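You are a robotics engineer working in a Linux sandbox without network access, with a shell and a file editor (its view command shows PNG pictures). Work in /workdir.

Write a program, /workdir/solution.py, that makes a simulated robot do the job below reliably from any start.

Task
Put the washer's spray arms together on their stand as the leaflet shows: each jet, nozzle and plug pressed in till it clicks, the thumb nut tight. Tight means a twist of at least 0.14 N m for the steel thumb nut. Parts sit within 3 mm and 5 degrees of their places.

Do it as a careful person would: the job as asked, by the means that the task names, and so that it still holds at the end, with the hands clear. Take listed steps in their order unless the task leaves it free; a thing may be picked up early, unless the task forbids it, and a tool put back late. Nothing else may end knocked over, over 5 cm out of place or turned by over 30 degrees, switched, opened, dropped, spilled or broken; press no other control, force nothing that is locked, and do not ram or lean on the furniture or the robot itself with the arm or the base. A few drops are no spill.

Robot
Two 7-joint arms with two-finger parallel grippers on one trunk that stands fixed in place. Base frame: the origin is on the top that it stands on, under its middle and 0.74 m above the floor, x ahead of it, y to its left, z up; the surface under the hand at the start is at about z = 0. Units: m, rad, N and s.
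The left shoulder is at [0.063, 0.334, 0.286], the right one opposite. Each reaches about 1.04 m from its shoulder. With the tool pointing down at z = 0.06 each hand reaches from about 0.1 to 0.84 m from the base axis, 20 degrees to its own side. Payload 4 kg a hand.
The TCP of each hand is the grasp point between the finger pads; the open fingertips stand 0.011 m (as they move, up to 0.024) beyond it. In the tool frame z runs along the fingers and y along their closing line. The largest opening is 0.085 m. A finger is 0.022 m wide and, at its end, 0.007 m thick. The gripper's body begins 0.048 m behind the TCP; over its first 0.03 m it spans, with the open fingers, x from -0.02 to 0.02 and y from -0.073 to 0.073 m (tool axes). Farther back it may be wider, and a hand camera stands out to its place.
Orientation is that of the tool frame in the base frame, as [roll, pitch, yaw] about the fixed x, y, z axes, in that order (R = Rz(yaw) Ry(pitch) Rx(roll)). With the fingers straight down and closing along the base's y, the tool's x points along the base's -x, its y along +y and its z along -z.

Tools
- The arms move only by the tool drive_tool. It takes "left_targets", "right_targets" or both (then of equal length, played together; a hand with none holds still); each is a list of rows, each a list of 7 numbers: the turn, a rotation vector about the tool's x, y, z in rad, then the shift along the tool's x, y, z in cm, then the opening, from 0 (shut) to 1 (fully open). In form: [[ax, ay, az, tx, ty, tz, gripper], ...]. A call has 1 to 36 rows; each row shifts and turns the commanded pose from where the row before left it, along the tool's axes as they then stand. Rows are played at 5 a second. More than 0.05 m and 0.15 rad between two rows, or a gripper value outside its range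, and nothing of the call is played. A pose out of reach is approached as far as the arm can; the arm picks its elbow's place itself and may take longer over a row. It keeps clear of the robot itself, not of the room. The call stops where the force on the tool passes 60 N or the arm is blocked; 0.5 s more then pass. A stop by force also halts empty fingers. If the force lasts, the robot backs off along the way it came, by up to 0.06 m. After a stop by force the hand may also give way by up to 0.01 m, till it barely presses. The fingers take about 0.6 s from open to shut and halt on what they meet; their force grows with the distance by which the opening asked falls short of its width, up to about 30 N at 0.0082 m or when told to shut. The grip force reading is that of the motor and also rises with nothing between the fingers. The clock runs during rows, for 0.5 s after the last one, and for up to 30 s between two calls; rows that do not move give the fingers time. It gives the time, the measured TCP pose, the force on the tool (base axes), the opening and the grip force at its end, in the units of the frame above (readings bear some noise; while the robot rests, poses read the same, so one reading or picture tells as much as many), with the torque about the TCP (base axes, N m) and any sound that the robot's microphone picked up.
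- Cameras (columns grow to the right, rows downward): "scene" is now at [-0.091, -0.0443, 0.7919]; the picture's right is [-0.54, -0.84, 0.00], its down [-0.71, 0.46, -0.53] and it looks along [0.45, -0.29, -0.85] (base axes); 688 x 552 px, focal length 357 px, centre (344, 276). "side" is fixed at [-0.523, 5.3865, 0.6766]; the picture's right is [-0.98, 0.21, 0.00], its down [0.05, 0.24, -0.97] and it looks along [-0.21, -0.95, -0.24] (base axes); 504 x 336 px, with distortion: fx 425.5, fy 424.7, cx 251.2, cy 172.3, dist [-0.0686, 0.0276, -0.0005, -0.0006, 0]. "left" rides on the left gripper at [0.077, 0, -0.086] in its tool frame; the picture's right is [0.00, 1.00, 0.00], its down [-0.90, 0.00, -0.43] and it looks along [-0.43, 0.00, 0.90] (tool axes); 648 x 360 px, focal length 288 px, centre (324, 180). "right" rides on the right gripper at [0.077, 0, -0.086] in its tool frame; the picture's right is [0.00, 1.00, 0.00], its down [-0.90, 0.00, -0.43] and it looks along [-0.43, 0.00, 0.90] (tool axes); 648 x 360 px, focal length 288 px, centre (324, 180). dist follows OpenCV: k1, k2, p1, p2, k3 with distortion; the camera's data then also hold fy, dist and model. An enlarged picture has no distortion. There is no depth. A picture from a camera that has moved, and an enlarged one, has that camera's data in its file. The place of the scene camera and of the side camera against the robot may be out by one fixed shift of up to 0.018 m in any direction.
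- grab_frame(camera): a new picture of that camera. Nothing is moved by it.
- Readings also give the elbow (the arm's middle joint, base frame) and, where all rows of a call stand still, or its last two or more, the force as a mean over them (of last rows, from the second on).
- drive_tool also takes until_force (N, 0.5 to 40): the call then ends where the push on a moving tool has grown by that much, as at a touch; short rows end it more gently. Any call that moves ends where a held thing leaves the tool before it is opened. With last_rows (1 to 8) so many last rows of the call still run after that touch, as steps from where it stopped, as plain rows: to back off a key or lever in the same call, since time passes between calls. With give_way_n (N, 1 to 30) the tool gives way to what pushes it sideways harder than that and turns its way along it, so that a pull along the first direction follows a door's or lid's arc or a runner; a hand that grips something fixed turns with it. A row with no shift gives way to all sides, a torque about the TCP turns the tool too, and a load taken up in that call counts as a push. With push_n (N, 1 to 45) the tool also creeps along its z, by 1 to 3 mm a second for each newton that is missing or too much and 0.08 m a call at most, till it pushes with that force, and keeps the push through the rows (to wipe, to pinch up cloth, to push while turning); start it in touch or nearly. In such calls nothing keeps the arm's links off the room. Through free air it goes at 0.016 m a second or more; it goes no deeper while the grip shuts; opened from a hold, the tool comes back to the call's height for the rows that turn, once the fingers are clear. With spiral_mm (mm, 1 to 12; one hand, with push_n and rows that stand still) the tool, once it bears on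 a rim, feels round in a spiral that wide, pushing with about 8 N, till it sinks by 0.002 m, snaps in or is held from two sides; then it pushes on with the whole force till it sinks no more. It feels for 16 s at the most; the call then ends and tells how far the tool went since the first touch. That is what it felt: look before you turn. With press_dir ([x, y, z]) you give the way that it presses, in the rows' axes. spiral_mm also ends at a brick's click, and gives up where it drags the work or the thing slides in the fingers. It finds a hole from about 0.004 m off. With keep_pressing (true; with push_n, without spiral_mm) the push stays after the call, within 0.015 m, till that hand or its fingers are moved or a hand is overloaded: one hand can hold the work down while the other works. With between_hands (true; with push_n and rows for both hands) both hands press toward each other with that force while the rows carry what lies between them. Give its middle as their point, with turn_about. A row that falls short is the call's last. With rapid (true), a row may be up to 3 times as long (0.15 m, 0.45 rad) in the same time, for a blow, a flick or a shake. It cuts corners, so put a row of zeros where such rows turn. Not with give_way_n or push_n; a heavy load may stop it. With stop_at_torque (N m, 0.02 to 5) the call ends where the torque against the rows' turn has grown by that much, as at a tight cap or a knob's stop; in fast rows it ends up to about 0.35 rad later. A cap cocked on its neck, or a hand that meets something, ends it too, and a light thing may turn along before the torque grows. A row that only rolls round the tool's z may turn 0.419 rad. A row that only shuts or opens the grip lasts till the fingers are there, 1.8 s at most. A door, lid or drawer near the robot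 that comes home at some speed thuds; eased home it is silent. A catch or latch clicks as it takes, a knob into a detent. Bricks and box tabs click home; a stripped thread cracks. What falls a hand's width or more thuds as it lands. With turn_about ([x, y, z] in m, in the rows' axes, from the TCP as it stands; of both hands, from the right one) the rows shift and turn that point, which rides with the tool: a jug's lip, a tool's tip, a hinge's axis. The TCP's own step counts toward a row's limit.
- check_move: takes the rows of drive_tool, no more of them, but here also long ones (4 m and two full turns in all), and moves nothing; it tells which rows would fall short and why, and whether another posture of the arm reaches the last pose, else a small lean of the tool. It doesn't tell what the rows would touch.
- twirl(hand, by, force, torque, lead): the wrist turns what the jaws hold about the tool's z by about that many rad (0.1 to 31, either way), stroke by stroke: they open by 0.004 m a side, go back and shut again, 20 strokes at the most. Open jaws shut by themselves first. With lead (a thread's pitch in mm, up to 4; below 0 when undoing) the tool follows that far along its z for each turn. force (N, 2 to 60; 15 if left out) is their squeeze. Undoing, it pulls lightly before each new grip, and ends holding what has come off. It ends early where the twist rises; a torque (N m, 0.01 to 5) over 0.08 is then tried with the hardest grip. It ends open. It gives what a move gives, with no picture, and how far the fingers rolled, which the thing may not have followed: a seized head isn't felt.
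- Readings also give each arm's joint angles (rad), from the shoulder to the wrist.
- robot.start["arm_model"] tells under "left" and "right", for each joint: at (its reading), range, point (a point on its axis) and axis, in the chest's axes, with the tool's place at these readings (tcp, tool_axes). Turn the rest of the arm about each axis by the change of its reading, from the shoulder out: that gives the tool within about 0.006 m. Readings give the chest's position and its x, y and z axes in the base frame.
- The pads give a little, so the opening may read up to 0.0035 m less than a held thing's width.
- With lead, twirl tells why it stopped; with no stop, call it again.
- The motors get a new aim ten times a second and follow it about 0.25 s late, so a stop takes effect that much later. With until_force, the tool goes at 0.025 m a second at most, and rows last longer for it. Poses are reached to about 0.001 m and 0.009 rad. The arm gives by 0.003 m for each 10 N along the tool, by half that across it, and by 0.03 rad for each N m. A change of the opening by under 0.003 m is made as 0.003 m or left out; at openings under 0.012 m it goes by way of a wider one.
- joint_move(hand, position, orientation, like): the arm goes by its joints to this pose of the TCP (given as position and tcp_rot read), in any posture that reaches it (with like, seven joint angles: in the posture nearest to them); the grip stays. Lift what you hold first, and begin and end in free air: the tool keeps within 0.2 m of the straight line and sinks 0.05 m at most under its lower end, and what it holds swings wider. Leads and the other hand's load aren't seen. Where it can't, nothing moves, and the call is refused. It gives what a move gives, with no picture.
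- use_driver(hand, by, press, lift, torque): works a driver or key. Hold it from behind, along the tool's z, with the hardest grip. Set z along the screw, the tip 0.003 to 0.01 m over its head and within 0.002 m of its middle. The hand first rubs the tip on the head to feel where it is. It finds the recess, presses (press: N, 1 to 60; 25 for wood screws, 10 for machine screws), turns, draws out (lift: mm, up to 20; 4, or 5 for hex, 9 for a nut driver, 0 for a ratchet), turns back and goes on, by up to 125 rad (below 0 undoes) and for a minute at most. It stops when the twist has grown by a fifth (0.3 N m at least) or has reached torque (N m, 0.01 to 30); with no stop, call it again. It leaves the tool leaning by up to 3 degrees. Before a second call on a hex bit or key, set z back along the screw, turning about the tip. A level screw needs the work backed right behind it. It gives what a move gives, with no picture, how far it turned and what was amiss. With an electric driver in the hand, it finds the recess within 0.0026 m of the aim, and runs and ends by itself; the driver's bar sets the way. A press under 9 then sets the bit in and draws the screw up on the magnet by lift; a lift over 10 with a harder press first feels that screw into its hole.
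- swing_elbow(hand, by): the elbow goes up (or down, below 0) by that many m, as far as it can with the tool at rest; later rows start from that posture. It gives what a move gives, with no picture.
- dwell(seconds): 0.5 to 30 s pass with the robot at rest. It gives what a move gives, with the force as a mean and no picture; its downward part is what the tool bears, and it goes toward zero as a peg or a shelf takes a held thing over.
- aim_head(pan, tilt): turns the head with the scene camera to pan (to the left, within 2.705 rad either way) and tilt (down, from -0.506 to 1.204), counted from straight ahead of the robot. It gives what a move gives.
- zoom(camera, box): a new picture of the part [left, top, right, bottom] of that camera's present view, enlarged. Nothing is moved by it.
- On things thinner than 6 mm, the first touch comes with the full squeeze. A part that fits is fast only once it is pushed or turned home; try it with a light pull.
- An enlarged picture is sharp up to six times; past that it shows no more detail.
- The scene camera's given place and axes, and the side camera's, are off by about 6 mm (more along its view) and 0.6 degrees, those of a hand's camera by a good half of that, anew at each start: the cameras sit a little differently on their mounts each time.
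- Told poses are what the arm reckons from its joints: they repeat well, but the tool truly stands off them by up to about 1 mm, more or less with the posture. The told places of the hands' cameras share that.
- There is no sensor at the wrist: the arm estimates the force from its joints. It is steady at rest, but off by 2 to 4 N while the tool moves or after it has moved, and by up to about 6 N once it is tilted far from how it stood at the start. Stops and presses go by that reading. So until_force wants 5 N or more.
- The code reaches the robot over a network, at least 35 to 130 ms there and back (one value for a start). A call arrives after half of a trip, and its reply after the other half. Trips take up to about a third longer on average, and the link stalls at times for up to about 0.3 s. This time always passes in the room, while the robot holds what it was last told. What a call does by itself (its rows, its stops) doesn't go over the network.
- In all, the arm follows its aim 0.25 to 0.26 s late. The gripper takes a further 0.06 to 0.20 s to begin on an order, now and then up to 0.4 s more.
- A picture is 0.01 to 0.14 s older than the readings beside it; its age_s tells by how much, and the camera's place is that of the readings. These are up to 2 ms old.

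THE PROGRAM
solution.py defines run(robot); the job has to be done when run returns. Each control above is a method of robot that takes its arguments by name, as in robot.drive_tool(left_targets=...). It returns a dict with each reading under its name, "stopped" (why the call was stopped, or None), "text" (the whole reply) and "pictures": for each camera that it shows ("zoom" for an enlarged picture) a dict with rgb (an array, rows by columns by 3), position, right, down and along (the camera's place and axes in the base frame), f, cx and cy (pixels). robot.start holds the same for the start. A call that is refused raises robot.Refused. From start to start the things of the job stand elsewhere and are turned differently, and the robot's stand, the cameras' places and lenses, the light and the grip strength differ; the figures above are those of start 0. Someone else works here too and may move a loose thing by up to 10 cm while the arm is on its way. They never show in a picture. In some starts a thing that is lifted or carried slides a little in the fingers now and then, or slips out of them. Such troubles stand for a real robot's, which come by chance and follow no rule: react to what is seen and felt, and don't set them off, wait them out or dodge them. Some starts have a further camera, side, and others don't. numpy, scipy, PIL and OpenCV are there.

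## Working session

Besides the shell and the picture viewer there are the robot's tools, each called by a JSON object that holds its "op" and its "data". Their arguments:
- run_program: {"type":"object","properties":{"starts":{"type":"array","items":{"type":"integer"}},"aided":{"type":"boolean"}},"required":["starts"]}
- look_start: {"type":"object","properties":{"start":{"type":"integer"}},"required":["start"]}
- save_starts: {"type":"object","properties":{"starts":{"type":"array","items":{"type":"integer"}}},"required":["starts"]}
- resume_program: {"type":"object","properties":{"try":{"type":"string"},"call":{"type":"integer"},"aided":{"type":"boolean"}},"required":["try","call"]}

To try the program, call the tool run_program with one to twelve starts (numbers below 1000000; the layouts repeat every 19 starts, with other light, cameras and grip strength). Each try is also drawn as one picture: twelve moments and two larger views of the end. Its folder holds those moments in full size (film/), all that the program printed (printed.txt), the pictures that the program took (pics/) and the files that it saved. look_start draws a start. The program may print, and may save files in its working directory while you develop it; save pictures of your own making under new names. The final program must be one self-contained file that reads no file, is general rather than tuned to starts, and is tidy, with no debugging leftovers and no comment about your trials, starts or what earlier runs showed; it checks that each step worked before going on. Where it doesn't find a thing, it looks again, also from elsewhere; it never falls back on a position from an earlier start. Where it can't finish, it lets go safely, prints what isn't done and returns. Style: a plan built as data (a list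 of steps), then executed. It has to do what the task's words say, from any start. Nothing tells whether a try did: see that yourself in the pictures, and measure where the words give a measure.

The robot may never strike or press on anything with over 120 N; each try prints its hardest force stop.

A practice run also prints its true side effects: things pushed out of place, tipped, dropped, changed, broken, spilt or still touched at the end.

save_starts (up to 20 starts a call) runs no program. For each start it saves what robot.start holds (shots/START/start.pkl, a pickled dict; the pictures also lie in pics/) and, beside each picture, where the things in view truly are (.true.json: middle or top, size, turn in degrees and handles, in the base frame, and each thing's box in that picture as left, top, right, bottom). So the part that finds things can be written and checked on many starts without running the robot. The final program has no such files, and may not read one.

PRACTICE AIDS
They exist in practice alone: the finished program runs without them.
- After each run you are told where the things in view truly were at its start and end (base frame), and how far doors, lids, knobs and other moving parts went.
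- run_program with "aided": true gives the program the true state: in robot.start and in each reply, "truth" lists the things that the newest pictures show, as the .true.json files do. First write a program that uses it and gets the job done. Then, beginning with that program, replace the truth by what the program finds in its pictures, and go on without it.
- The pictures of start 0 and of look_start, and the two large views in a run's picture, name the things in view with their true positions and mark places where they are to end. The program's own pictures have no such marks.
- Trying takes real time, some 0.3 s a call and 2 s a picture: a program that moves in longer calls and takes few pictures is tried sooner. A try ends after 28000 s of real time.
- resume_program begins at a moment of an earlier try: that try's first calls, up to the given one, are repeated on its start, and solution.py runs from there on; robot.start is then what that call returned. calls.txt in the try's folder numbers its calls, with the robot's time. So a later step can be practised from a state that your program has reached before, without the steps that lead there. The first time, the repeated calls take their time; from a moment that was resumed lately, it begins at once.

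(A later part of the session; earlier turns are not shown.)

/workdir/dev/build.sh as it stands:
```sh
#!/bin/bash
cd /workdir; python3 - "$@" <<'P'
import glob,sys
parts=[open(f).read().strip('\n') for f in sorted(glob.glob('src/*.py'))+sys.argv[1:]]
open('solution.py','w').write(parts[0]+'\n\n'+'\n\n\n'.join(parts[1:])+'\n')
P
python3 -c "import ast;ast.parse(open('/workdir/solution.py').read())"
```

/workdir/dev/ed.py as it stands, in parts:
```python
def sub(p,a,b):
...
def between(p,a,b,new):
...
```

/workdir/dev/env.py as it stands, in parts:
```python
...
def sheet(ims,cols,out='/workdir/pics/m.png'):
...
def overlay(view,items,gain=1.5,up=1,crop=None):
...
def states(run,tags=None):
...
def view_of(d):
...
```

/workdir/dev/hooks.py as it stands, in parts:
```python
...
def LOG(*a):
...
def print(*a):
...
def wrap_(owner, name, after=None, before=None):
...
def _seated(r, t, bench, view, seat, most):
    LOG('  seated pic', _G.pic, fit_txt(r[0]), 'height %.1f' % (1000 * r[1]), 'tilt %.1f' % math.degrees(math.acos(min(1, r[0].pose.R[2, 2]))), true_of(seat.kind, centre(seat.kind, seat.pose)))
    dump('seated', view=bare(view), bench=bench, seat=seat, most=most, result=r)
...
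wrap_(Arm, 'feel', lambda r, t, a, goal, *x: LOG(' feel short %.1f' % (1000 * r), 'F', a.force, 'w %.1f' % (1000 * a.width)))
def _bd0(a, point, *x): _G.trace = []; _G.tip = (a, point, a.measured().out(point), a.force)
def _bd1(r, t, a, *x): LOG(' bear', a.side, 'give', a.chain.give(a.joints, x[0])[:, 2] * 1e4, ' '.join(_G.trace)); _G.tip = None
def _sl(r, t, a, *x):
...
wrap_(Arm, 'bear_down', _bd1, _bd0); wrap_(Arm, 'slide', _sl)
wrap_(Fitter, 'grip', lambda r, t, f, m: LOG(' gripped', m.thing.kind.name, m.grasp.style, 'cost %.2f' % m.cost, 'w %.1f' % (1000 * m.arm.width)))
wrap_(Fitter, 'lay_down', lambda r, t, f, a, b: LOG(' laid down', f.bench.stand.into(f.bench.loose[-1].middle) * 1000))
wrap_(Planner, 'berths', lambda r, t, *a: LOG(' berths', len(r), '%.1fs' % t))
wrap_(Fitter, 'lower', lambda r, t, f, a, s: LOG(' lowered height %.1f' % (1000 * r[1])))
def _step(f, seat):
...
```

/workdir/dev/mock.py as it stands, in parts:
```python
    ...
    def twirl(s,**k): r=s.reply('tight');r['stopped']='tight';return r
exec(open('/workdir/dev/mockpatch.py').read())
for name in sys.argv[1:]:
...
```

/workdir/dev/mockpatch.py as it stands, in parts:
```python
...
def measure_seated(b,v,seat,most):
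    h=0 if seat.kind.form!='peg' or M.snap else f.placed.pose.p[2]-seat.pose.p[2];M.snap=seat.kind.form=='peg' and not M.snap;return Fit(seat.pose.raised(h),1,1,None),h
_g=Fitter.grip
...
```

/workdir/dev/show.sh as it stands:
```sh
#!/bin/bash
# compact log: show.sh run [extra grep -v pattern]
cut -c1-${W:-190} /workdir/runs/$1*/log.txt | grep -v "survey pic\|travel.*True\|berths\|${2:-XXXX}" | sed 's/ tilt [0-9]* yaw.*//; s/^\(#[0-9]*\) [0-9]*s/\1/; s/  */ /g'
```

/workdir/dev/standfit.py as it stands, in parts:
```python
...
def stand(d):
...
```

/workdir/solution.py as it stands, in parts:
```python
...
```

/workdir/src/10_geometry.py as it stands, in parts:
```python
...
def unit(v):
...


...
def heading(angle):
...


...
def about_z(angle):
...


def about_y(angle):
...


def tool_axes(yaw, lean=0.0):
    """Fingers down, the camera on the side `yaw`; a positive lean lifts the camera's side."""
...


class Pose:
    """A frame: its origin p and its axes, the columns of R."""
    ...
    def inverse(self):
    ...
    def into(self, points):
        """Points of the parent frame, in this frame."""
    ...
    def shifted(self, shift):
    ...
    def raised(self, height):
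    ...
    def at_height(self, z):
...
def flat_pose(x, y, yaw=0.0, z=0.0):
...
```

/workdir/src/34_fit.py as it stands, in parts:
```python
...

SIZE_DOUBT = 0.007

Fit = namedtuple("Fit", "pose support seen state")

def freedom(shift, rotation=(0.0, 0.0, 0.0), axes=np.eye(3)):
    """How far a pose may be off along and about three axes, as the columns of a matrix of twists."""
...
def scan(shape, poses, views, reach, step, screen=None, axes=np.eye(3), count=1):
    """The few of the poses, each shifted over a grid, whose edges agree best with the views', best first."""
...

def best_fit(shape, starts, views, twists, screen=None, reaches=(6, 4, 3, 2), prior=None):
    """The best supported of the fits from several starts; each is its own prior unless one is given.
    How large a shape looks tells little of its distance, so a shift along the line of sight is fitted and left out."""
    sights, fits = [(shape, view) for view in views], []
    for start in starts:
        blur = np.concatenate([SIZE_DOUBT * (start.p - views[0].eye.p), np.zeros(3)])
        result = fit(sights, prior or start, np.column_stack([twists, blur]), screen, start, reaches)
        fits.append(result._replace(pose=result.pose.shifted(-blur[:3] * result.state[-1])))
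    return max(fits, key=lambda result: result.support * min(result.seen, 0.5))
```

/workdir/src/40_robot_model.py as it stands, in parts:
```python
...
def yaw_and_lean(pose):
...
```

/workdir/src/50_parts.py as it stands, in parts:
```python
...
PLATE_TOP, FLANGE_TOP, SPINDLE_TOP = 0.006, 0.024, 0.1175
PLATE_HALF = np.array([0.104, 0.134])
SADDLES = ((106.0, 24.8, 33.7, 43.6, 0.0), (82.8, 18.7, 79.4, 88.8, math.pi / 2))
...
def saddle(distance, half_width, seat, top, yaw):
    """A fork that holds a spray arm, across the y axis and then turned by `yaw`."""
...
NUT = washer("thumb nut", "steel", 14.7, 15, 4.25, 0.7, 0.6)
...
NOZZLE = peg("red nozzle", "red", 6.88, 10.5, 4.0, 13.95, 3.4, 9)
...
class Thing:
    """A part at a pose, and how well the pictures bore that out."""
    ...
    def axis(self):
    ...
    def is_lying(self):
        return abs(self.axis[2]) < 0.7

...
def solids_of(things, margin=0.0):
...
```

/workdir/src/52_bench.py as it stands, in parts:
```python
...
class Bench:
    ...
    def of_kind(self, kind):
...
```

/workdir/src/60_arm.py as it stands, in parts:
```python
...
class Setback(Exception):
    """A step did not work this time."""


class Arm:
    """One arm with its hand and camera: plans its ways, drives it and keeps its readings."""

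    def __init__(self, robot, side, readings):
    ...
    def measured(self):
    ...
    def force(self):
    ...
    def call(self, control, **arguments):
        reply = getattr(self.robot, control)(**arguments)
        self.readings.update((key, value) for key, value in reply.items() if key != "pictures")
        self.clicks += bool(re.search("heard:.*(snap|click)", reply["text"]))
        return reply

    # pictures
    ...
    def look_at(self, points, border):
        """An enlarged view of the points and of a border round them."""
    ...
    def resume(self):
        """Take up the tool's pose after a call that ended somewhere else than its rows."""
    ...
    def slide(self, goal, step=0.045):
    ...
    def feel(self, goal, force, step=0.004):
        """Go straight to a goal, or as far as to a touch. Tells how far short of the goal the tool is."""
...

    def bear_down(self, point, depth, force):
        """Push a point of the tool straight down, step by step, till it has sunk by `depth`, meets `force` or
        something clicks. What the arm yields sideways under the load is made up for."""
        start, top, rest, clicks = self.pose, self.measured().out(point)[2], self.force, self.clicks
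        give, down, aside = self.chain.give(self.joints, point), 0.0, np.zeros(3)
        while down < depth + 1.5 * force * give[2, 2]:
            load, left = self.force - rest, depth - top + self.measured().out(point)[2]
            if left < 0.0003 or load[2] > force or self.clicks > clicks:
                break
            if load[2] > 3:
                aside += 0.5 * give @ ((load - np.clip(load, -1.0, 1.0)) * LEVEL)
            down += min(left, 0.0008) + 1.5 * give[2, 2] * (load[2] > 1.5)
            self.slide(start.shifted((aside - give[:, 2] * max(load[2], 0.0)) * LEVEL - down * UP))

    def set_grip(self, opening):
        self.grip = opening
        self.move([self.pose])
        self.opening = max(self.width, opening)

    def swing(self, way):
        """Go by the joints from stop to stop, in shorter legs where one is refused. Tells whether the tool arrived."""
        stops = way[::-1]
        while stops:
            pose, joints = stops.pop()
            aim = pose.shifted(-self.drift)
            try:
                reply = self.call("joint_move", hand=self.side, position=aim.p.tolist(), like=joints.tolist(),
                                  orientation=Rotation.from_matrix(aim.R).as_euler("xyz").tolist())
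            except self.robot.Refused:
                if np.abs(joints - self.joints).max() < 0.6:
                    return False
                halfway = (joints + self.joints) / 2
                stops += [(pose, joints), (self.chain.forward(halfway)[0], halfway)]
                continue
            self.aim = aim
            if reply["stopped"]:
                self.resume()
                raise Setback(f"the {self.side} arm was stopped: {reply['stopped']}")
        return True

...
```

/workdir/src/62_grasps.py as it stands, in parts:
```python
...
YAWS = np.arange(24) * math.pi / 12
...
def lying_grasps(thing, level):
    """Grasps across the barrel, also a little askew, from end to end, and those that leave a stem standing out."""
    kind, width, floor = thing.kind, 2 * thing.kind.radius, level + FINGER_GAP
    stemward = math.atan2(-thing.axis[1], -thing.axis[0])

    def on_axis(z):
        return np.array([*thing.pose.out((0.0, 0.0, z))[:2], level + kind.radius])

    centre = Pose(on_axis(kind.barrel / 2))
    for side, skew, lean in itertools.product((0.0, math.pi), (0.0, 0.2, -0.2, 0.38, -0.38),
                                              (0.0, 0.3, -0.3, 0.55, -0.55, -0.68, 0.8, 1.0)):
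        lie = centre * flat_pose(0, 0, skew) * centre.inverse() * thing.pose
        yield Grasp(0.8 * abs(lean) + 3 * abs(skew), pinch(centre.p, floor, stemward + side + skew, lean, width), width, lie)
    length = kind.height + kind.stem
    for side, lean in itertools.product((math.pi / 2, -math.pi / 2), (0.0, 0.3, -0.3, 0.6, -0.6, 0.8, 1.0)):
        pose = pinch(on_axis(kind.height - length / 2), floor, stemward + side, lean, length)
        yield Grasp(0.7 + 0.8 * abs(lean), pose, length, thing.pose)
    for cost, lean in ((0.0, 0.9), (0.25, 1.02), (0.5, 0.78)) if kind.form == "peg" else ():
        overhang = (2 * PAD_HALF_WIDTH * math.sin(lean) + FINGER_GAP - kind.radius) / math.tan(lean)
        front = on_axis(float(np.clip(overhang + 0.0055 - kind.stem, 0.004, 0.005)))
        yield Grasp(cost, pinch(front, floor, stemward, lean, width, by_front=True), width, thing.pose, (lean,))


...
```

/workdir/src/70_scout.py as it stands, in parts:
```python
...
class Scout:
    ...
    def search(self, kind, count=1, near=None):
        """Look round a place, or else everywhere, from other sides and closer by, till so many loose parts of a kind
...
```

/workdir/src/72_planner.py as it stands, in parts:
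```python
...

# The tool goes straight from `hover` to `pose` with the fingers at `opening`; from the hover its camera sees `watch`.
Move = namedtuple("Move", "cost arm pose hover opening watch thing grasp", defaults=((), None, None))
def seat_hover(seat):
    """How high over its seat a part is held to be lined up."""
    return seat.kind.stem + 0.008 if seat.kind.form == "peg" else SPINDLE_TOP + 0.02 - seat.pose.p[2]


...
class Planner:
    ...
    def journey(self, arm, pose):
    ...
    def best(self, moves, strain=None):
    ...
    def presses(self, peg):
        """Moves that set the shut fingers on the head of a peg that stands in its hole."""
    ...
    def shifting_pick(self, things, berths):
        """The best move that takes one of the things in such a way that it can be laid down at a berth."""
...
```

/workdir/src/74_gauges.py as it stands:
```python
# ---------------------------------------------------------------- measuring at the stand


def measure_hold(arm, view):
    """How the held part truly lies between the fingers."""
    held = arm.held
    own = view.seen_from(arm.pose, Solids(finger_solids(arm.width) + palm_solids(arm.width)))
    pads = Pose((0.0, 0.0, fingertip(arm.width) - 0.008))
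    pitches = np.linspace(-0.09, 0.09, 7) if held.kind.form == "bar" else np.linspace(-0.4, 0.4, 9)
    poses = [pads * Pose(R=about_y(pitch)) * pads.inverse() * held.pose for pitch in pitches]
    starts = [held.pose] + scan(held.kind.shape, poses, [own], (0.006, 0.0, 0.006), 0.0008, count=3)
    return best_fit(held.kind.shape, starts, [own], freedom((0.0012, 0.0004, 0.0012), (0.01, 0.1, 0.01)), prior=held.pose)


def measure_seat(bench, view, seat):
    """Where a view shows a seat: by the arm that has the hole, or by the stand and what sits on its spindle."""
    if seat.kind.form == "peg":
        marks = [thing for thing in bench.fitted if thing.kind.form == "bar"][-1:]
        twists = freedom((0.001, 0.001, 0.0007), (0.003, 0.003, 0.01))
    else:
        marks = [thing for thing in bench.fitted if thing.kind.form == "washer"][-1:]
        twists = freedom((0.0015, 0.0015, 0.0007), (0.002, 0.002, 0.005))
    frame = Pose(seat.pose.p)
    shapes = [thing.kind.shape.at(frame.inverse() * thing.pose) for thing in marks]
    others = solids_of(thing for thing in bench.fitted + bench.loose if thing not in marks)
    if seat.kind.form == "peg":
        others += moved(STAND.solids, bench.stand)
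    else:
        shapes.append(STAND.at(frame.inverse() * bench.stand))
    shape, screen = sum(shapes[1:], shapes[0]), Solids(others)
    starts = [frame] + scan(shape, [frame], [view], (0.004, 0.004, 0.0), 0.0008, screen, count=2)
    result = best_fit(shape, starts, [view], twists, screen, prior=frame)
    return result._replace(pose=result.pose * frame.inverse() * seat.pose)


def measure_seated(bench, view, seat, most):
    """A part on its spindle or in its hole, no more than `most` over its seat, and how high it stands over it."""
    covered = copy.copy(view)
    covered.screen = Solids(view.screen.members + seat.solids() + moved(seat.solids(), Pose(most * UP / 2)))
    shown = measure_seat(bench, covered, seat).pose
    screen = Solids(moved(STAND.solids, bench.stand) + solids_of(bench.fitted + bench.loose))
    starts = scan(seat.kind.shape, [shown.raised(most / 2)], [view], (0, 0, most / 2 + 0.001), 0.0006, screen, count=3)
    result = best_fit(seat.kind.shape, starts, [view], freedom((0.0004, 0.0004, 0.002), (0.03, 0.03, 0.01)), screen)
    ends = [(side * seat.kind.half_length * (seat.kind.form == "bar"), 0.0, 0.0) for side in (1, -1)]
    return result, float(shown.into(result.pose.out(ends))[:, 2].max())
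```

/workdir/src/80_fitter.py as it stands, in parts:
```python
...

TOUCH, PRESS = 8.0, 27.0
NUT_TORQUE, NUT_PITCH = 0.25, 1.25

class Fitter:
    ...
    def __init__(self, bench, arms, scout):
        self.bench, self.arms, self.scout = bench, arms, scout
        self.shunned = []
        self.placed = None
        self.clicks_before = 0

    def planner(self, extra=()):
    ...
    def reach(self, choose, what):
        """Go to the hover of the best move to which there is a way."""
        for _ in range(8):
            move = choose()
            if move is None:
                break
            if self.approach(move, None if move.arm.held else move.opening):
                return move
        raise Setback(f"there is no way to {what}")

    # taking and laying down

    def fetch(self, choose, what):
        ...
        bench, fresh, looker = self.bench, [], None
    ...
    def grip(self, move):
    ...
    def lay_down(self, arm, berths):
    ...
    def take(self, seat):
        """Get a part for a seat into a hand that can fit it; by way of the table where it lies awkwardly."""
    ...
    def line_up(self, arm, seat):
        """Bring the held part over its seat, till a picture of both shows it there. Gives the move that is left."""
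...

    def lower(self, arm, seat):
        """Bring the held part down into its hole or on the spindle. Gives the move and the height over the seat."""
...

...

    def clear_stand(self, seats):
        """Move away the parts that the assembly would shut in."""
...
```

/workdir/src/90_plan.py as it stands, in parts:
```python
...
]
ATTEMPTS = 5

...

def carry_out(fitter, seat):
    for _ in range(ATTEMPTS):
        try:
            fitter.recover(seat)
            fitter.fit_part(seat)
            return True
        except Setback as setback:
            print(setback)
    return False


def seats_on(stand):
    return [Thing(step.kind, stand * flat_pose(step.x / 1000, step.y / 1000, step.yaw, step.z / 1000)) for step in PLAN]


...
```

```bash
cd /workdir && python3 - <<'P'
exec(open('dev/ed.py').read())
between('src/60_arm.py','    def bear_down(self','    def set_grip(self','''    def bear_down(self, point, course, steering):
        """Push a point of the tool down step by step, and yield how far it has sunk and the force that it meets.
        `course` tells from the way gone under load, and from the load, how far aside the point is to be; what the arm
        yields sideways is made up for, and `steering` is the share of a miss that each step corrects."""
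        start, origin, rest = self.pose, self.measured().out(point), self.force[2]
        give, trim = self.chain.give(self.joints, point)[:, 2], np.zeros(3)
        down = touch = 0.0
        while down < 0.06:
            gone, load = self.measured().out(point) - origin, max(self.force[2] - rest, 0.0)
            yield -gone[2], load
            touch = gone[2] if load < 2 else touch
            aside = course(touch - gone[2], load)
            trim = np.clip(trim + steering * (aside - gone) * (load > 2), -0.003, 0.003)
            down += 0.001 + 1.5 * give[2] * (load > 1.5)
            self.slide(start.shifted((aside + trim - give * load) * LEVEL - down * UP))

''')
sub('src/60_arm.py','''    """A step did not work this time."""
''','''    """A step did not work this time."""


class Refusal(Setback):
    """The robot did not take a call."""
''')
sub('src/60_arm.py','''        reply = getattr(self.robot, control)(**arguments)
''','''        try:
            reply = getattr(self.robot, control)(**arguments)
        except self.robot.Refused as refusal:
            raise Refusal(f"{control} was refused: {refusal}") from refusal
''')
sub('src/60_arm.py',"            except self.robot.Refused:\n                if np.abs","            except Refusal:\n                if np.abs")
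sub('src/34_fit.py',"SIZE_DOUBT = 0.007\n\n","")
sub('src/34_fit.py',"reaches=(6, 4, 3, 2), prior=None):","reaches=(6, 4, 3, 2), prior=None, size_doubt=0.007):")
sub('src/34_fit.py',"SIZE_DOUBT *","size_doubt *")
sub('src/74_gauges.py',"    return best_fit(held.kind.shape, starts, [own], freedom((0.0012, 0.0004, 0.0012), (0.01, 0.1, 0.01)), prior=held.pose)",
"""    twists = freedom((0.0012, 0.0004, 0.0012), (0.01, 0.1, 0.01))
    return best_fit(held.kind.shape, starts, [own], twists, prior=held.pose, size_doubt=0.04 if held.kind.form == "peg" else 0.01)""")
open('src/74_gauges.py','a').write('''

def measure_toppled(view, seat):
    """A peg that has keeled over in the mouth of its hole."""
    lift = seat.kind.radius * math.sin(TOPPLED)
    leaning = Pose((0.001 + lift * math.tan(TOPPLED), 0.0, lift), about_y(TOPPLED))
    starts = scan(seat.kind.shape, [seat.pose * flat_pose(0, 0, yaw) * leaning for yaw in YAWS], [view],
                  (0.003, 0.003, 0.0), 0.0008, count=4)
    return best_fit(seat.kind.shape, starts, [view], freedom((0.001, 0.001, 0.0005), (0.1, 0.1, 0.1)))
''')
sub('src/74_gauges.py',"at the stand\n\n\n","at the stand\n\nTOPPLED = 0.72\n\n\n")
sub('src/50_parts.py',"return abs(self.axis[2]) < 0.7","return abs(self.axis[2]) < 0.9")
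sub('src/62_grasps.py','''    length = kind.height + kind.stem
''','''    if abs(thing.axis[2]) > 0.2:
        return
    length = kind.height + kind.stem
''')
sub('src/62_grasps.py',"overhang + 0.0055 - kind.stem, 0.004, 0.005)","overhang + 0.0065 - kind.stem, 0.0042, 0.0056)")
sub('src/72_planner.py','''    # taking and laying down
''','''    def viewings(self, seat):
        """Moves from which a camera shows a seat on the spindle."""
        for arm, yaw, lean in itertools.product(self.arms, YAWS, (-0.2, -0.4)):
            pose = Pose(seat.pose.p, tool_axes(yaw, lean)).at_height(SPINDLE_TOP + 0.04)
            watch = [seat.middle + (seat.kind.radius + 0.003) * heading(yaw)]
            yield Move(self.journey(arm, pose), arm, pose, pose, arm.opening, watch)

    # taking and laying down
''')
between('src/80_fitter.py','    def lower(self','    def clear_stand(self','''    def push_course(self, seat, depth, straighten=0.0):
        """Where the head of a peg that is `depth` in its hole has to go sideways under a push: onto the hole's axis,
        and outward as a spray arm tips over its saddle."""
        outward = (seat.pose.p - self.bench.stand.p) * LEVEL
        distance, _, saddle_height = np.array(SADDLES[seat.kind is NOZZLE][:3]) / 1000
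        lever, height = np.linalg.norm(outward) - distance - SADDLE_HALF, seat.pose.p[2] + 0.019 - saddle_height

        def course(gone, load):
            dip = gone - max(min(load / CATCH, 0.7 * seat.kind.stem) - depth, 0.0) - 0.0004
            tilt = np.clip(dip / lever, 0.0, 0.09) if lever > 0.015 else 0.0
            return straighten * min(load / 6, 1.0) + tilt * height * unit(outward)

        return course

    def insert(self, arm, move, seat):
        """Feel for the hole along the camera's line of sight, and push the held peg in till it sticks."""
        kind, gap = seat.kind, 0.0015
        for offset in (0.0, 0.0022, -0.0022, 0.0044, -0.0044):
            over = move.hover.shifted(offset * heading(yaw_and_lean(move.pose)[0]) - (HOVER_GAP - gap) * UP)
            arm.move([arm.pose.at_height(over.p[2] + 0.002), over.raised(0.002), over])
            for sunk, load in arm.bear_down(arm.held.middle, self.push_course(seat, 0.0), 0.0):
                is_on_rim = load > 4.5 and sunk - gap < 0.0009
                if is_on_rim or load > 11.5 or sunk - gap > 0.009 or self.clicks > self.clicks_before:
                    break
            if sunk - gap > 0.002 and load > 4.5 or self.clicks > self.clicks_before:
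                return max(kind.stem + gap - sunk, kind.stem - load / CATCH)
            if not is_on_rim:
                break
        return None

    def thread(self, arm, move, seat):
        """Lower the held part on the spindle, as far as it goes freely."""
        for offset in (0.0, 0.0016, -0.0016):
            aside = offset * heading(yaw_and_lean(move.pose)[0])
            arm.move([arm.pose.at_height(move.hover.p[2] - 0.012), move.hover.shifted(aside - 0.015 * UP)])
            arm.feel(move.pose.shifted(aside * (seat.kind is NUT)), TOUCH, 0.002 if seat.kind is NUT else 0.005)
            height = seat_hover(seat) + arm.measured().p[2] + arm.drift[2] - move.hover.p[2]
            if height < (0.0135 if seat.kind is NUT else 0.005):
                return height
        return None

    def put(self, arm, seat):
        """Leave the held part in its hole or on the spindle."""
        kind, self.clicks_before = seat.kind, self.clicks
        move = self.line_up(arm, seat)
        height = (self.insert if kind.form == "peg" else self.thread)(arm, move, seat)
        if height is None:
            arm.slide(arm.pose.at_height(move.hover.p[2]))
            self.shunned.append(move)
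            raise Setback(f"the {kind.name} does not go in")
        self.placed, arm.held = Thing(kind, seat.pose.raised(max(height, 0.0))), None
        if kind is NUT:
            self.tighten(arm)
        arm.set_grip(move.opening)
        arm.slide(arm.pose.at_height(move.hover.p[2] + 0.012 * (kind.form == "peg")))

    def tighten(self, arm):
        for _ in range(6):
            reply = arm.call("twirl", hand=arm.side, by=31.0, force=20.0, torque=NUT_TORQUE, lead=NUT_PITCH)
            arm.resume()
            if reply["stopped"]:
                break

    def gauge(self, arm, seat):
        """Look at the placed part; gives its pose as it shows, the seat's, and how high it stands over its seat."""
        kind = seat.kind
        most = kind.stem + 0.002 if kind.form == "peg" else 0.016
        view = arm.look_at(np.vstack([seat.points, seat.points + most * UP]), 0.01)
        result, shown, height = measure_seated(self.bench, view, seat, most)
        if result.support * min(1.0, result.seen / 0.3) > 0.35:
            self.placed = Thing(kind, seat.pose.raised(max(height, 0.0)))
            return result.pose, shown, height
        self.placed = None
        toppled = measure_toppled(view, seat) if kind.form == "peg" else result
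        if toppled.support > 0.4:
            self.pull_out(Thing(kind, toppled.pose), seat)
        else:
            self.scout.search(kind, len(self.bench.of_kind(kind)) + 1, seat.pose.p)
        raise Setback(f"the {kind.name} is not in its place")

    def pull_out(self, thing, seat):
        """Take a peg that has keeled over in its hole."""
        berths = self.planner().berths(seat, seat.pose.p)
        self.bench.loose.append(thing)
        self.grip(self.reach(lambda: self.planner().shifting_pick([thing], berths), f"take out the {thing.kind.name}"))

    def press(self, seat):
        """Press the placed peg with the shut fingers till it clicks; where it binds, rock it under the load."""
        def choose():
            planner = self.planner()
            return planner.best(planner.presses(self.placed))

        move, crown = self.reach(choose, f"press the {seat.kind.name}"), (0.0, 0.0, seat.kind.height)
        arm, planned, has_clicked = move.arm, self.placed.pose.out(crown), self.clicks > self.clicks_before
        peg, shown, height = self.gauge(arm, seat)
        straighten = np.clip((shown.p - peg.out(crown)) * LEVEL, -0.002, 0.002)
        touch = move.pose.shifted(peg.out(crown) - planned).raised(-0.002)
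        arm.move([touch.raised(0.005), touch.raised(0.003)])
        course = self.push_course(seat, seat.kind.stem - height, straighten)
        for sunk, load in arm.bear_down(move.pose.into(planned), course, 0.6):
            is_done = load > 7 if has_clicked else self.clicks > self.clicks_before
            if is_done or load > PRESS or sunk > height + 0.013:
                break
        pressed = arm.pose
        for radius in (0.0015, 0.003, 0.0045):
            if self.clicks == self.clicks_before and load > PRESS:
                arm.move([pressed.shifted(radius * heading(angle)) for angle in YAWS[::2]] + [pressed])
        arm.slide(touch.raised(0.026), 0.015)
        return arm

    @property
    def clicks(self):
        return sum(arm.clicks for arm in self.arms)

    def fit_part(self, seat):
        kind, arm = seat.kind, None
        self.recover(seat)
        if self.placed is None:
            arm = self.take(seat)
            self.put(arm, seat)
        if kind.form == "peg":
            arm = self.press(seat)
        elif arm is None:
            arm = self.reach(lambda: self.planner().best(self.planner().viewings(seat)), f"see the {kind.name}").arm
        height = self.gauge(arm, seat)[-1]
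        if not (height < 0.005 and self.clicks > self.clicks_before if kind.form == "peg" else height < 0.0035):
            raise Setback(f"the {kind.name} is not home")
        self.placed, self.shunned = None, []
        self.bench.fitted.append(seat)

    def recover(self, seat):
        """Empty the hands after a setback. A part that was lost over its seat may have dropped onto it."""
        arm = self.holder
        if arm is None:
            return
        arm.set_grip(0.0)
        if arm.width > 0.003:
            self.lay_down(arm, self.planner().berths(seat, arm.pose.p))
            return
        print(f"the {seat.kind.name} has slipped from the fingers")
        place, arm.held, arm.opening = (arm.pose * arm.held.pose).p, None, 0.0
        if np.linalg.norm((place - seat.pose.p)[:2]) < 0.01:
            self.placed = seat
        else:
            self.scout.search(seat.kind, len(self.bench.of_kind(seat.kind)) + 1, place)

''')
sub('src/80_fitter.py',"TOUCH, PRESS = 8.0, 27.0\n","TOUCH, PRESS = 8.0, 26.0\nCATCH = 2000.0  # what a peg's catch resists with, in N for each m of depth\n")
sub('src/74_gauges.py',"return result, float(","return result, shown, float(")
sub('src/74_gauges.py','''no more than `most` over its seat, and how high it stands over it."""''','''no more than `most` over its seat; the seat; and the height between."""''')
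sub('src/72_planner.py',"seat.kind.stem + 0.008 if","seat.kind.stem + HOVER_GAP if")
sub('src/72_planner.py',"# The tool goes straight from","HOVER_GAP = 0.008\n\n# The tool goes straight from")
sub('src/50_parts.py',"PLATE_HALF = np","SADDLE_HALF = 0.00565\nPLATE_HALF = np")
between('src/90_plan.py','def carry_out','def seats_on','''def carry_out(fitter, seat):
    for _ in range(ATTEMPTS):
        try:
            fitter.fit_part(seat)
            return True
        except Setback as setback:
            print(setback)
    return False


''')
between('dev/hooks.py','def _bd0',"wrap_(Fitter, 'grip'",'''_bd = Arm.bear_down
def _bear(a, point, course, steering):
    trace, p0 = [], a.measured().out(point)
    try:
        for sunk, load in _bd(a, point, course, steering):
            d = (a.measured().out(point) - p0) * 1000
            trace.append('%.1f:%.0f' % (1000 * sunk, load) + ('(%.1f,%.1f)' % tuple(d[:2]) if np.hypot(*d[:2]) > 1 else '')); yield sunk, load
    finally: LOG(' bear', a.side, ' '.join(trace[1:]))
Arm.bear_down = _bear
''')
sub('dev/hooks.py',"wrap_(Fitter, 'lower', lambda r, t, f, a, s: LOG(' lowered height %.1f' % (1000 * r[1])))","for _n in ('insert', 'thread'): wrap_(Fitter, _n, lambda r, t, *a: LOG(' lowered height', r and round(1000 * r, 1)))")
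sub('dev/hooks.py',"(1000 * r[1]), 'tilt","(1000 * r[2]), 'tilt")
sub('dev/mockpatch.py',"return Fit(seat.pose.raised(h),1,1,None),h","return Fit(seat.pose.raised(h),1,1,None),seat.pose,h")
P
python3 - <<'P'
exec(open('/workdir/dev/env.py').read())
for d in states('030',['seated']):
    if d['n'] in (673,567,545,427+2):
        v=view_of(d);r=measure_toppled(v,d['seat']);print(d['n'],r.support,r.seen,(r.pose.out((0,0,.002))-d['seat'].pose.out((0,0,.002)))*1000,r.pose.R[:,2])
for d in states('030',['hold']):
    a=d['arm'];r=measure_hold(a,view_of(d));print(d['n'],'%.2f'%r.support,(r.pose.p-a.held.pose.p)*1000,r.state[-1]*4)
P
```

```text
429 0.22835135659755493 0.9999999999911677 [-0.2    2.542  5.012] [-0.212  0.559  0.802]
545 0.24289220500299308 0.9999999999912487 [1.31  9.318 5.181] [-0.169  0.598  0.783]
567 0.23181762651220866 0.9999999999899533 [5.123 7.734 5.197] [0.326 0.639 0.696]
673 0.8494588661128811 0.999999999990643 [-0.198 -6.347  5.754] [-0.112 -0.649  0.752]
240 0.73 [-0.234 -0.344 -0.281] -0.7598982574435718
331 0.65 [-0.236  0.143 -0.093] 0.83149106499255
397 0.63 [0.136 0.088 0.025] -0.8971710192041329
400 0.65 [-0.074 -0.002 -0.062] -0.17099435637276286
479 0.66 [0.173 0.127 0.133] 0.11398163245814735
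529 0.58 [ 0.183 -0.148  0.151] 0.43199686764113837
630 0.68 [-0.33   0.146  0.033] 3.1377284106931143
633 0.67 [-0.115  0.017 -0.007] 0.9229599152439032
645 0.68 [ 0.035 -0.05   0.042] 0.21851794018856668
656 0.65 [-0.111  0.027 -0.066] 0.11422203807014644
```

```bash
cd /workdir && dev/build.sh dev/hooks.py dev/stop.py && cat dev/stop.py
```

```text
STOP_AT = None
RESUME=('022',217)
```

{"op": "resume_program", "data": {"try": "022_start0", "call": 217, "aided": true}}

```text
start 0: the program ran to its end; ended at 968 s after 315 calls; force stops 0; side effects: arm drive is still touched; picture: runs/033_start0/film.png
truly, at the start (base frame, m): bearing ring middle [0.367, 0.009, 0.005], turned -168.0 degrees; wide wash arm middle [0.34, -0.239, 0.012], turned 12.0 degrees; spacer sleeve middle [0.504, -0.488, 0.011], turned 62.0 degrees; narrow rinse arm middle [0.13, -0.498, 0.008], turned 141.0 degrees; brass bush middle [0.397, -0.88, 0.004], turned -20.0 degrees; steel thumb nut middle [0.605, -0.815, 0.008], turned 159.0 degrees; red rinse nozzle middle [0.3, -0.622, 0.007], turned -102.0 degrees; red rinse nozzle middle [0.419, -0.417, 0.013], turned 101.0 degrees; red rinse nozzle middle [0.364, -0.627, 0.007], turned -66.0 degrees; red rinse nozzle middle [0.202, -0.824, 0.007], turned 100.0 degrees; blue wash jet middle [0.469, -0.112, 0.009], turned -151.0 degrees; blue wash jet middle [0.355, -0.381, 0.015], turned -18.0 degrees; blue wash jet middle [0.511, 0.023, 0.009], turned -102.0 degrees; blue wash jet middle [0.517, -0.112, 0.009], turned -55.0 degrees; orange wash jet middle [0.158, -0.127, 0.009], turned -36.0 degrees; orange wash jet middle [0.202, -0.346, 0.009], turned 114.0 degrees
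truly, at the end (base frame, m): wide wash arm middle [0.374, -0.451, 0.046], turned -90.0 degrees; spacer sleeve middle [0.504, -0.488, 0.011], turned 62.0 degrees; narrow rinse arm middle [0.13, -0.498, 0.008], turned 141.0 degrees; steel thumb nut middle [0.605, -0.815, 0.008], turned 159.0 degrees; red rinse nozzle middle [0.3, -0.622, 0.007], turned -102.0 degrees; red rinse nozzle middle [0.382, -0.644, 0.007], turned 151.0 degrees; red rinse nozzle middle [0.463, -0.644, 0.007], turned 150.0 degrees; blue wash jet middle [0.375, -0.361, 0.055], turned 60.0 degrees; blue wash jet middle [0.374, -0.396, 0.055], turned -49.0 degrees; blue wash jet middle [0.373, -0.541, 0.055], turned -146.0 degrees; blue wash jet middle [0.374, -0.506, 0.055], turned -62.0 degrees; orange wash jet middle [0.375, -0.329, 0.055], turned 95.0 degrees; orange wash jet middle [0.138, 0.611, 0.36], turned 134.0 degrees; black end plug middle [0.575, -0.102, 0.009], turned 74.0 degrees; black end plug middle [0.583, -0.233, 0.009], turned -23.0 degrees; new strainer middle [0.244, 0.72, 0.009], turned -90.0 degrees
#411 the orange jet is not in its place
#441 the orange jet could not be lined up
#463 the orange jet could not be lined up
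#486 the orange jet could not be lined up
#521 the orange jet could not be lined up
```

```bash
cd /workdir; W=300 dev/show.sh 033 "seat pic\|hold pic\|feel short\|REFUSED\|laid down" | head -130
```

```text
#224 mount [-5.1 1.7 2.5] sup 0.97
#226 STEP blue jet [ 0. 90. 52.] real 18 cpu 6
#235 gripped blue jet (0.9,) cost 0.49 w 16.7
#252 bear left 0.6:0 1.0:0 1.3:1 2.2:3 2.6:4 3.4:6 4.7:7 5.3:10 5.7:12
#252 lowered height 5.8
#259 seated pic 7 sup 0.92 seen 0.87 size -0.9 height 5.0 tilt 0.8 true [-1.2 -0.3 4.5]
#270 >> drive_tool {} ['heard: snap']
#270 bear left 0.8:0 2.2:0 2.4:0 2.6:3 2.6:5 2.7:7 2.6:9 2.8:12 3.2:13 7.0:12
#272 seated pic 8 sup 0.87 seen 0.88 size -1.1 height 0.0 tilt 1.4 true [-1.2 -0.3 -0.5]
#272 STEP blue jet [ -0. -90. 52.] real 81 cpu 9
#282 gripped blue jet None cost 0.00 w 16.7
#301 gripped blue jet (0.9,) cost 0.00 w 16.7
#318 bear right 0.8:1 0.8:1 1.9:3 2.8:4 3.7:6 5.0:8 5.5:9 6.0:12
#318 lowered height 5.5
#325 seated pic 12 sup 0.91 seen 0.81 size 0.2 height 5.6 tilt 0.7 true [-1.1 0.7 4.5]
#337 >> drive_tool {} ['heard: snap']
#337 bear right 1.0:0 2.1:0 2.9:0 4.1:1 4.1:1 5.2:3 5.3:5 5.4:9 5.6:11 5.9:14 9.6:10
#339 seated pic 13 sup 0.89 seen 0.97 size 0.0 height 1.0 tilt 0.5 true [-1.1 0.7 0.5]
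#339 STEP orange jet [ 0. 122. 52.] real 176 cpu 18
#351 gripped orange jet None cost 0.24 w 16.7
#368 gripped orange jet (0.9,) cost 0.01 w 16.7
#385 bear left 1.4:1 2.4:2 3.2:3 4.5:5 4.8:6 6.2:7 6.8:9 7.4:11 7.9:13
#385 lowered height 3.6
#391 seated pic 17 sup 0.93 seen 0.88 size -1.3 height 4.2 tilt 0.8 true [-1.2 0.7 4.5]
#403 >> drive_tool {} ['heard: snap']
#403 bear left 1.8:1 2.8:1 2.8:1 3.2:4 3.2:6 3.3:8 3.5:10(0.6,-1.2) 3.6:13(0.6,-1.4) 3.8:14(0.5,-1.2) 4.0:16(0.6,-1.3) 7.8:15
#405 seated pic 18 sup 0.18 seen 0.87 size 0.7 height 4.7 tilt 1.7 true [-1.2 0.7 -0.5]
#411 !! the orange jet is not in its place
#420 gripped orange jet None cost 0.95 w 24.9
#436 gripped orange jet (0.9,) cost 0.00 w 16.7
#441 !! the orange jet could not be lined up
#458 gripped orange jet (0.9,) cost 0.10 w 16.7
#463 !! the orange jet could not be lined up
#481 gripped orange jet (0.9,) cost 0.01 w 16.7
#486 !! the orange jet could not be lined up
#504 gripped orange jet (0.9,) cost 0.01 w 16.7
#521 !! the orange jet could not be lined up
#524 END real 660 cpu 66
```

```bash
cd /workdir && python3 - <<'P'
exec(open('dev/env.py').read())
ims=[]
for d in states('033',['seat','seated']):
    if d['n'] in (391,405):
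        v=view_of(d);r=d['result']
        if d['tag']=='seat':
            bar=[t for t in d['bench'].fitted if t.kind.form=='bar'][-1];items=[(bar.kind.shape,r.pose*d['seat'].pose.inverse()*bar.pose)];print(r.support,r.seen,(r.pose.p-d['seat'].pose.p)*1000)
        else: ims.append(overlay(v,items+[(d['seat'].kind.shape,r[0].pose)]))
sheet(ims,2)
P
```

```text
0.8423170049926175 0.11626566755947404 [-1.315  0.003  0.414]
0.7528170799178917 0.17148643236990574 [-2.06   4.5   -0.517]
```

View /workdir/pics/m.png

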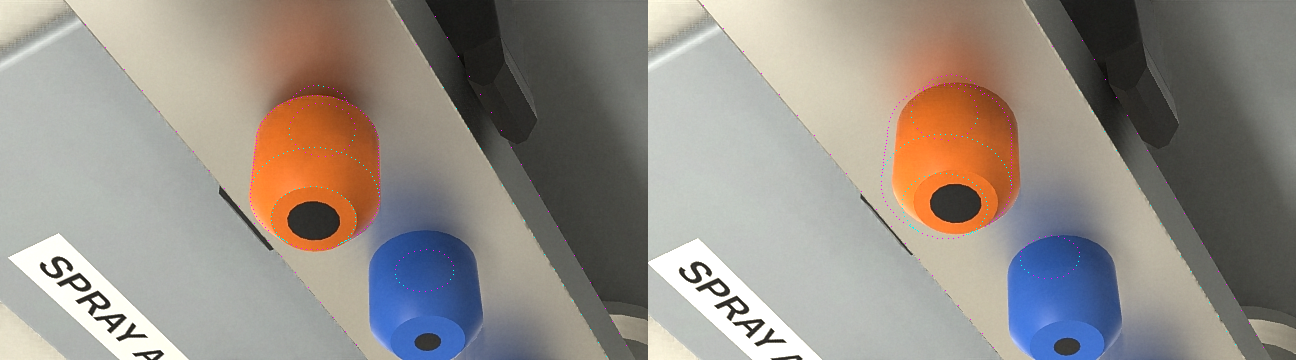

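```bash
cd /workdir && sed -n '/^#436/,/^#463/p' runs/033*/log.txt | cut -c1-150 | head -30;  sed -n '/^#504/,$p' runs/033*/log.txt | cut -c1-150 | head -30
```

```text
#436 779s  gripped orange jet (0.9,) cost 0.00 w 16.7
#437 781s REFUSED joint_move it found no way there; nothing moved
#439 793s  travel left True [ 383.5 -313.4   92.3] yaw 60 lean -39 0.2s
#441 793s   hold pic 25 sup 0.70 seen 0.85 size 0.1 moved [-7.2  0.6 -4.6] [-0.2 -1.8  0.1] true [-0.4 -0.6 -1.7] tilt 1 yaw 95.0
#441 793s   seat pic 25 sup 0.53 seen 0.16 size -0.4 shift [-0.5  1.   0. ] yaw -0.58
#441 793s !! the orange jet could not be lined up
#442 794s  berths 92 4.0s
#444 813s  travel left True [ 349.5 -243.8   57.5] yaw -120 lean 53 0.2s
#446 815s  feel short 0.2 F [-0.8 -0.8 -0.2] w 16.7
#448 817s  laid down [-30.  200.    8.4]
#452 819s   survey pic 26 0.8s loose 11 boards 2 ['m0.85 [-3.4 -7.1 -0.1] true [-0.4 -0.9  0.6] tilt 90 yaw -30.0']
#456 825s  feel short 0.8 F [-1.2 -1.   0.3] w 29.7
#458 827s  gripped orange jet (0.9,) cost 0.10 w 16.7
#459 828s REFUSED joint_move it found no way there; nothing moved
#461 840s  travel left True [ 387.  -316.    92.3] yaw 45 lean -39 0.2s
#463 840s   hold pic 27 sup 0.65 seen 0.86 size -0.3 moved [-6.8 -0.9 -4.8] [ 0.7 -0.1 -0.5] true [ 1.  -0.2 -0.5] tilt 1 yaw 77.0
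#504 922s  gripped orange jet (0.9,) cost 0.01 w 16.7
#505 924s REFUSED joint_move it found no way there; nothing moved
#507 935s  travel left True [ 387.  -316.    92.3] yaw 45 lean -39 0.2s
#509 935s   hold pic 31 sup 0.26 seen 0.86 size -0.1 moved [-2.9  0.3 -1.8] [ -0.7 -21.2   0.2] true [6.8 1.1 0.4] tilt 11 yaw 79.0
#509 935s   seat pic 31 sup 0.46 seen 0.19 size -0.7 shift [-2.4  2.5  1.1] yaw -0.16
#510 937s  travel left True [ 381.2 -310.9   93.5] yaw 60 lean -39 0.0s
#512 937s   hold pic 32 sup 0.25 seen 0.88 size 1.1 moved [-5.5  0.5 -3. ] [  0.3 -23.8  -0.1] true [ 7.4  2.7 -3.2] tilt 15 yaw 95.0
#512 937s   seat pic 32 sup 0.52 seen 0.26 size -0.6 shift [-2.7  2.   0.6] yaw 0.33
#513 938s  travel left True [ 376.9 -309.7   92.9] yaw 75 lean -39 0.0s
#515 938s   hold pic 33 sup 0.23 seen 0.85 size -0.1 moved [-7.   0.5 -4.7] [ 0.4 -2.6 -0.3] true [ 6.5  4.2 -5.2] tilt 18 yaw 110.0
#515 938s   seat pic 33 sup 0.31 seen 0.20 size -1.0 shift [-2.3  1.8  0.5] yaw 0.10
#519 955s  travel left True [ 358.6 -317.7   92.9] yaw 150 lean -39 0.6s
#521 955s   hold pic 34 sup 0.65 seen 0.87 size -0.7 moved [1.2 0.3 0.5] [-0.2 29.4  0.5] true [-4.8  1.5  0.8] tilt 29 yaw -172.0
#521 955s   seat pic 34 sup 0.50 seen 0.12 size 0.4 shift [-0.2 -2.3  0.4] yaw 0.46
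#521 955s !! the orange jet could not be lined up
#524 968s  travel left True [137.4 609.4 390. ] yaw 74 lean 0 1.1s
#524 968s END real 660 cpu 66
```

```bash
cd /workdir && python3 - <<'P'
exec(open('dev/ed.py').read())
between('src/34_fit.py','    return max(fits, key=lambda result: result.support * min','','''    return max(fits, key=lambda result: result.support * math.sqrt(min(result.seen, 0.5))
               * math.exp(-0.02 * result.state @ result.state if prior else 0.0))
''')
sub('src/74_gauges.py','''        marks = [thing for thing in bench.fitted if thing.kind.form == "bar"][-1:]
''','''        last = max(number for number, thing in enumerate(bench.fitted) if thing.kind.form == "bar")
        marks = bench.fitted[last:]
''')
sub('src/74_gauges.py','''    others = solids_of(thing for thing in bench.fitted + bench.loose if thing not in marks)
''','''    others = solids_of(thing for thing in bench.fitted + bench.loose if thing not in marks)
''')
between('src/80_fitter.py','    def gauge(self','    def pull_out(self','''    def gauge(self, arm, seat):
        """Look at the placed part; gives its pose as it shows, the seat's, and how high it stands over its seat.
        It counts as lost once it has not shown from three sides."""
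        kind = seat.kind
        most = kind.stem + 0.002 if kind.form == "peg" else 0.016
        view = arm.look_at(np.vstack([seat.points, seat.points + most * UP]), 0.018)
        result, shown, height = measure_seated(self.bench, view, seat, most)
        if result.support * min(1.0, result.seen / 0.3) > 0.35:
            self.placed, self.misses = Thing(kind, seat.pose.raised(max(height, 0.0))), 0
            return result.pose, shown, height
        toppled = kind.form == "peg" and measure_toppled(view, seat)
        if toppled and toppled.support > 0.45:
            self.placed = None
            self.pull_out(Thing(kind, toppled.pose), seat)
            raise Setback(f"the {kind.name} has keeled over")
        self.shunned += [Move(0.0, arm, Pose(arm.pose.p, about_z(angle) @ arm.pose.R).raised(-0.015), None, 0.0)
                         for angle in np.linspace(-0.5, 0.5, 7)]
        self.misses += 1
        if self.misses == 3:
            self.placed, self.misses, self.shunned = None, 0, []
            self.scout.search(kind, len(self.bench.of_kind(kind)) + 1, seat.pose.p)
        raise Setback(f"the {kind.name} does not show in its place")

''')
sub('src/80_fitter.py',"        self.clicks_before = 0\n","        self.clicks_before = self.misses = 0\n")
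sub('src/80_fitter.py','''where it binds, rock it under the load."""''','''where it binds, rock it under the load.
        Tells whether it has clicked and feels home."""''')
sub('src/80_fitter.py',"        for sunk, load in arm.bear_down(move.pose.into(planned), course, 0.6):","        tip = move.pose.into(planned + 0.002 * UP)\n        for sunk, load in arm.bear_down(tip, course, 0.6):")
sub('src/80_fitter.py','''        arm.slide(touch.raised(0.026), 0.015)
        return arm
''','''        felt = arm.measured().out(tip)[2] + arm.drift[2] - shown.out(crown)[2]
        arm.slide(touch.raised(0.026), 0.015)
        return self.clicks > self.clicks_before and felt < 0.0025
''')
between('src/80_fitter.py','''        if kind.form == "peg":
            arm = self.press(seat)''','        self.placed, self.shunned = None, []','''        if kind.form != "peg" and arm is None:
            arm = self.reach(lambda: self.planner().best(self.planner().viewings(seat)), f"see the {kind.name}").arm
        if not (self.press(seat) if kind.form == "peg" else self.gauge(arm, seat)[-1] < 0.0035):
            raise Setback(f"the {kind.name} is not home")
''')
sub('src/90_plan.py',"ATTEMPTS = 5","ATTEMPTS = 9")
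sub('src/80_fitter.py',"        arm.slide(touch.raised(0.026), 0.015)\n","        arm.slide(touch.raised(0.026), 0.015)\n        FELT(felt)\n")
sub('src/80_fitter.py',"        FELT(felt)\n","")
sub('dev/hooks.py',"wrap_(Fitter, 'grip'","""def _sl(a, goal, step=0):
    import sys
    f = sys._getframe(2)
    if f.f_code.co_name == 'press' and 'felt' in f.f_locals: LOG(' felt %.1f' % (1000 * f.f_locals['felt']))
wrap_(Arm, 'slide', None, _sl)
wrap_(Fitter, 'grip'""")
P
python3 - <<'P'
exec(open('/workdir/dev/env.py').read())
for run in ('030','033'):
  for d in states(run,['seated']):
    v=view_of(d);t=time.time();r,s,h=measure_seated(d['bench'],v,d['seat'],d['most']);print(d['n'],'%.2f %.1f (%.1f)'%(r.support,h*1000,d['result'][-1]*1000),(s.p-d['seat'].pose.p)*1000,'%.1fs'%(time.time()-t))
P
sed -n 14,40p src/74_gauges.py
```

```text
258 0.83 5.7 (9.3) [-0.758 -0.551  0.513] 0.2s
283 0.87 3.5 (3.8) [-1.835 -0.219  0.876] 0.2s
286 0.89 3.5 (2.7) [-1.858  0.855  0.307] 0.3s
297 0.85 0.4 (-0.3) [-1.843  0.648  0.436] 0.3s
348 0.90 6.6 (6.6) [ 0.383  0.003 -0.225] 0.2s
363 0.89 1.0 (1.0) [-0.185  0.    -0.245] 0.2s
416 0.79 6.3 (5.8) [-1.123  0.727  0.536] 0.3s
429 0.91 0.8 (0.6) [-1.495  0.275  0.928] 0.2s
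495 0.90 10.5 (10.5) [ 0.029  0.838 -0.127] 0.2s
514 0.89 1.2 (1.2) [ 0.1    0.851 -0.144] 0.3s
545 0.86 6.2 (6.5) [ 0.504  0.593 -0.325] 0.4s
567 0.83 4.4 (4.6) [-0.211 -0.167 -0.082] 0.5s
570 0.85 4.4 (4.6) [-0.389 -0.316  0.057] 0.4s
590 0.83 4.5 (4.7) [-1.249  0.086  0.071] 0.5s
593 0.83 4.5 (4.2) [-0.925  0.167 -0.039] 0.4s
614 0.86 0.2 (0.4) [-0.897 -0.457  0.133] 0.3s
673 0.13 1.9 (1.9) [ 1.194 -0.603 -0.181] 0.4s
259 0.92 4.7 (5.0) [-0.565 -0.142  0.416] 0.2s
272 0.87 0.4 (0.0) [-1.341  0.329  0.333] 0.2s
325 0.91 5.6 (5.6) [-0.001  0.    -0.242] 0.2s
339 0.89 1.0 (1.0) [-0.216  0.001 -0.181] 0.2s
391 0.93 4.7 (4.2) [-1.308  0.733  0.499] 0.3s
405 0.92 0.5 (4.7) [-1.756  1.132  0.288] 0.2s
    twists = freedom((0.0012, 0.0004, 0.0012), (0.01, 0.1, 0.01))
    return best_fit(held.kind.shape, starts, [own], twists, prior=held.pose, size_doubt=0.04 if held.kind.form == "peg" else 0.01)


def measure_seat(bench, view, seat):
    """Where a view shows a seat: by the arm that has the hole, or by the stand and what sits on its spindle."""
    if seat.kind.form == "peg":
        last = max(number for number, thing in enumerate(bench.fitted) if thing.kind.form == "bar")
        marks = bench.fitted[last:]
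        twists = freedom((0.001, 0.001, 0.0007), (0.003, 0.003, 0.01))
    else:
        marks = [thing for thing in bench.fitted if thing.kind.form == "washer"][-1:]
        twists = freedom((0.0015, 0.0015, 0.0007), (0.002, 0.002, 0.005))
    frame = Pose(seat.pose.p)
    shapes = [thing.kind.shape.at(frame.inverse() * thing.pose) for thing in marks]
    others = solids_of(thing for thing in bench.fitted + bench.loose if thing not in marks)
    if seat.kind.form == "peg":
        others += moved(STAND.solids, bench.stand)
    else:
        shapes.append(STAND.at(frame.inverse() * bench.stand))
    shape, screen = sum(shapes[1:], shapes[0]), Solids(others)
    starts = [frame] + scan(shape, [frame], [view], (0.004, 0.004, 0.0), 0.0008, screen, count=2)
    result = best_fit(shape, starts, [view], twists, screen, prior=frame)
    return result._replace(pose=result.pose * frame.inverse() * seat.pose)


def measure_seated(bench, view, seat, most):
```

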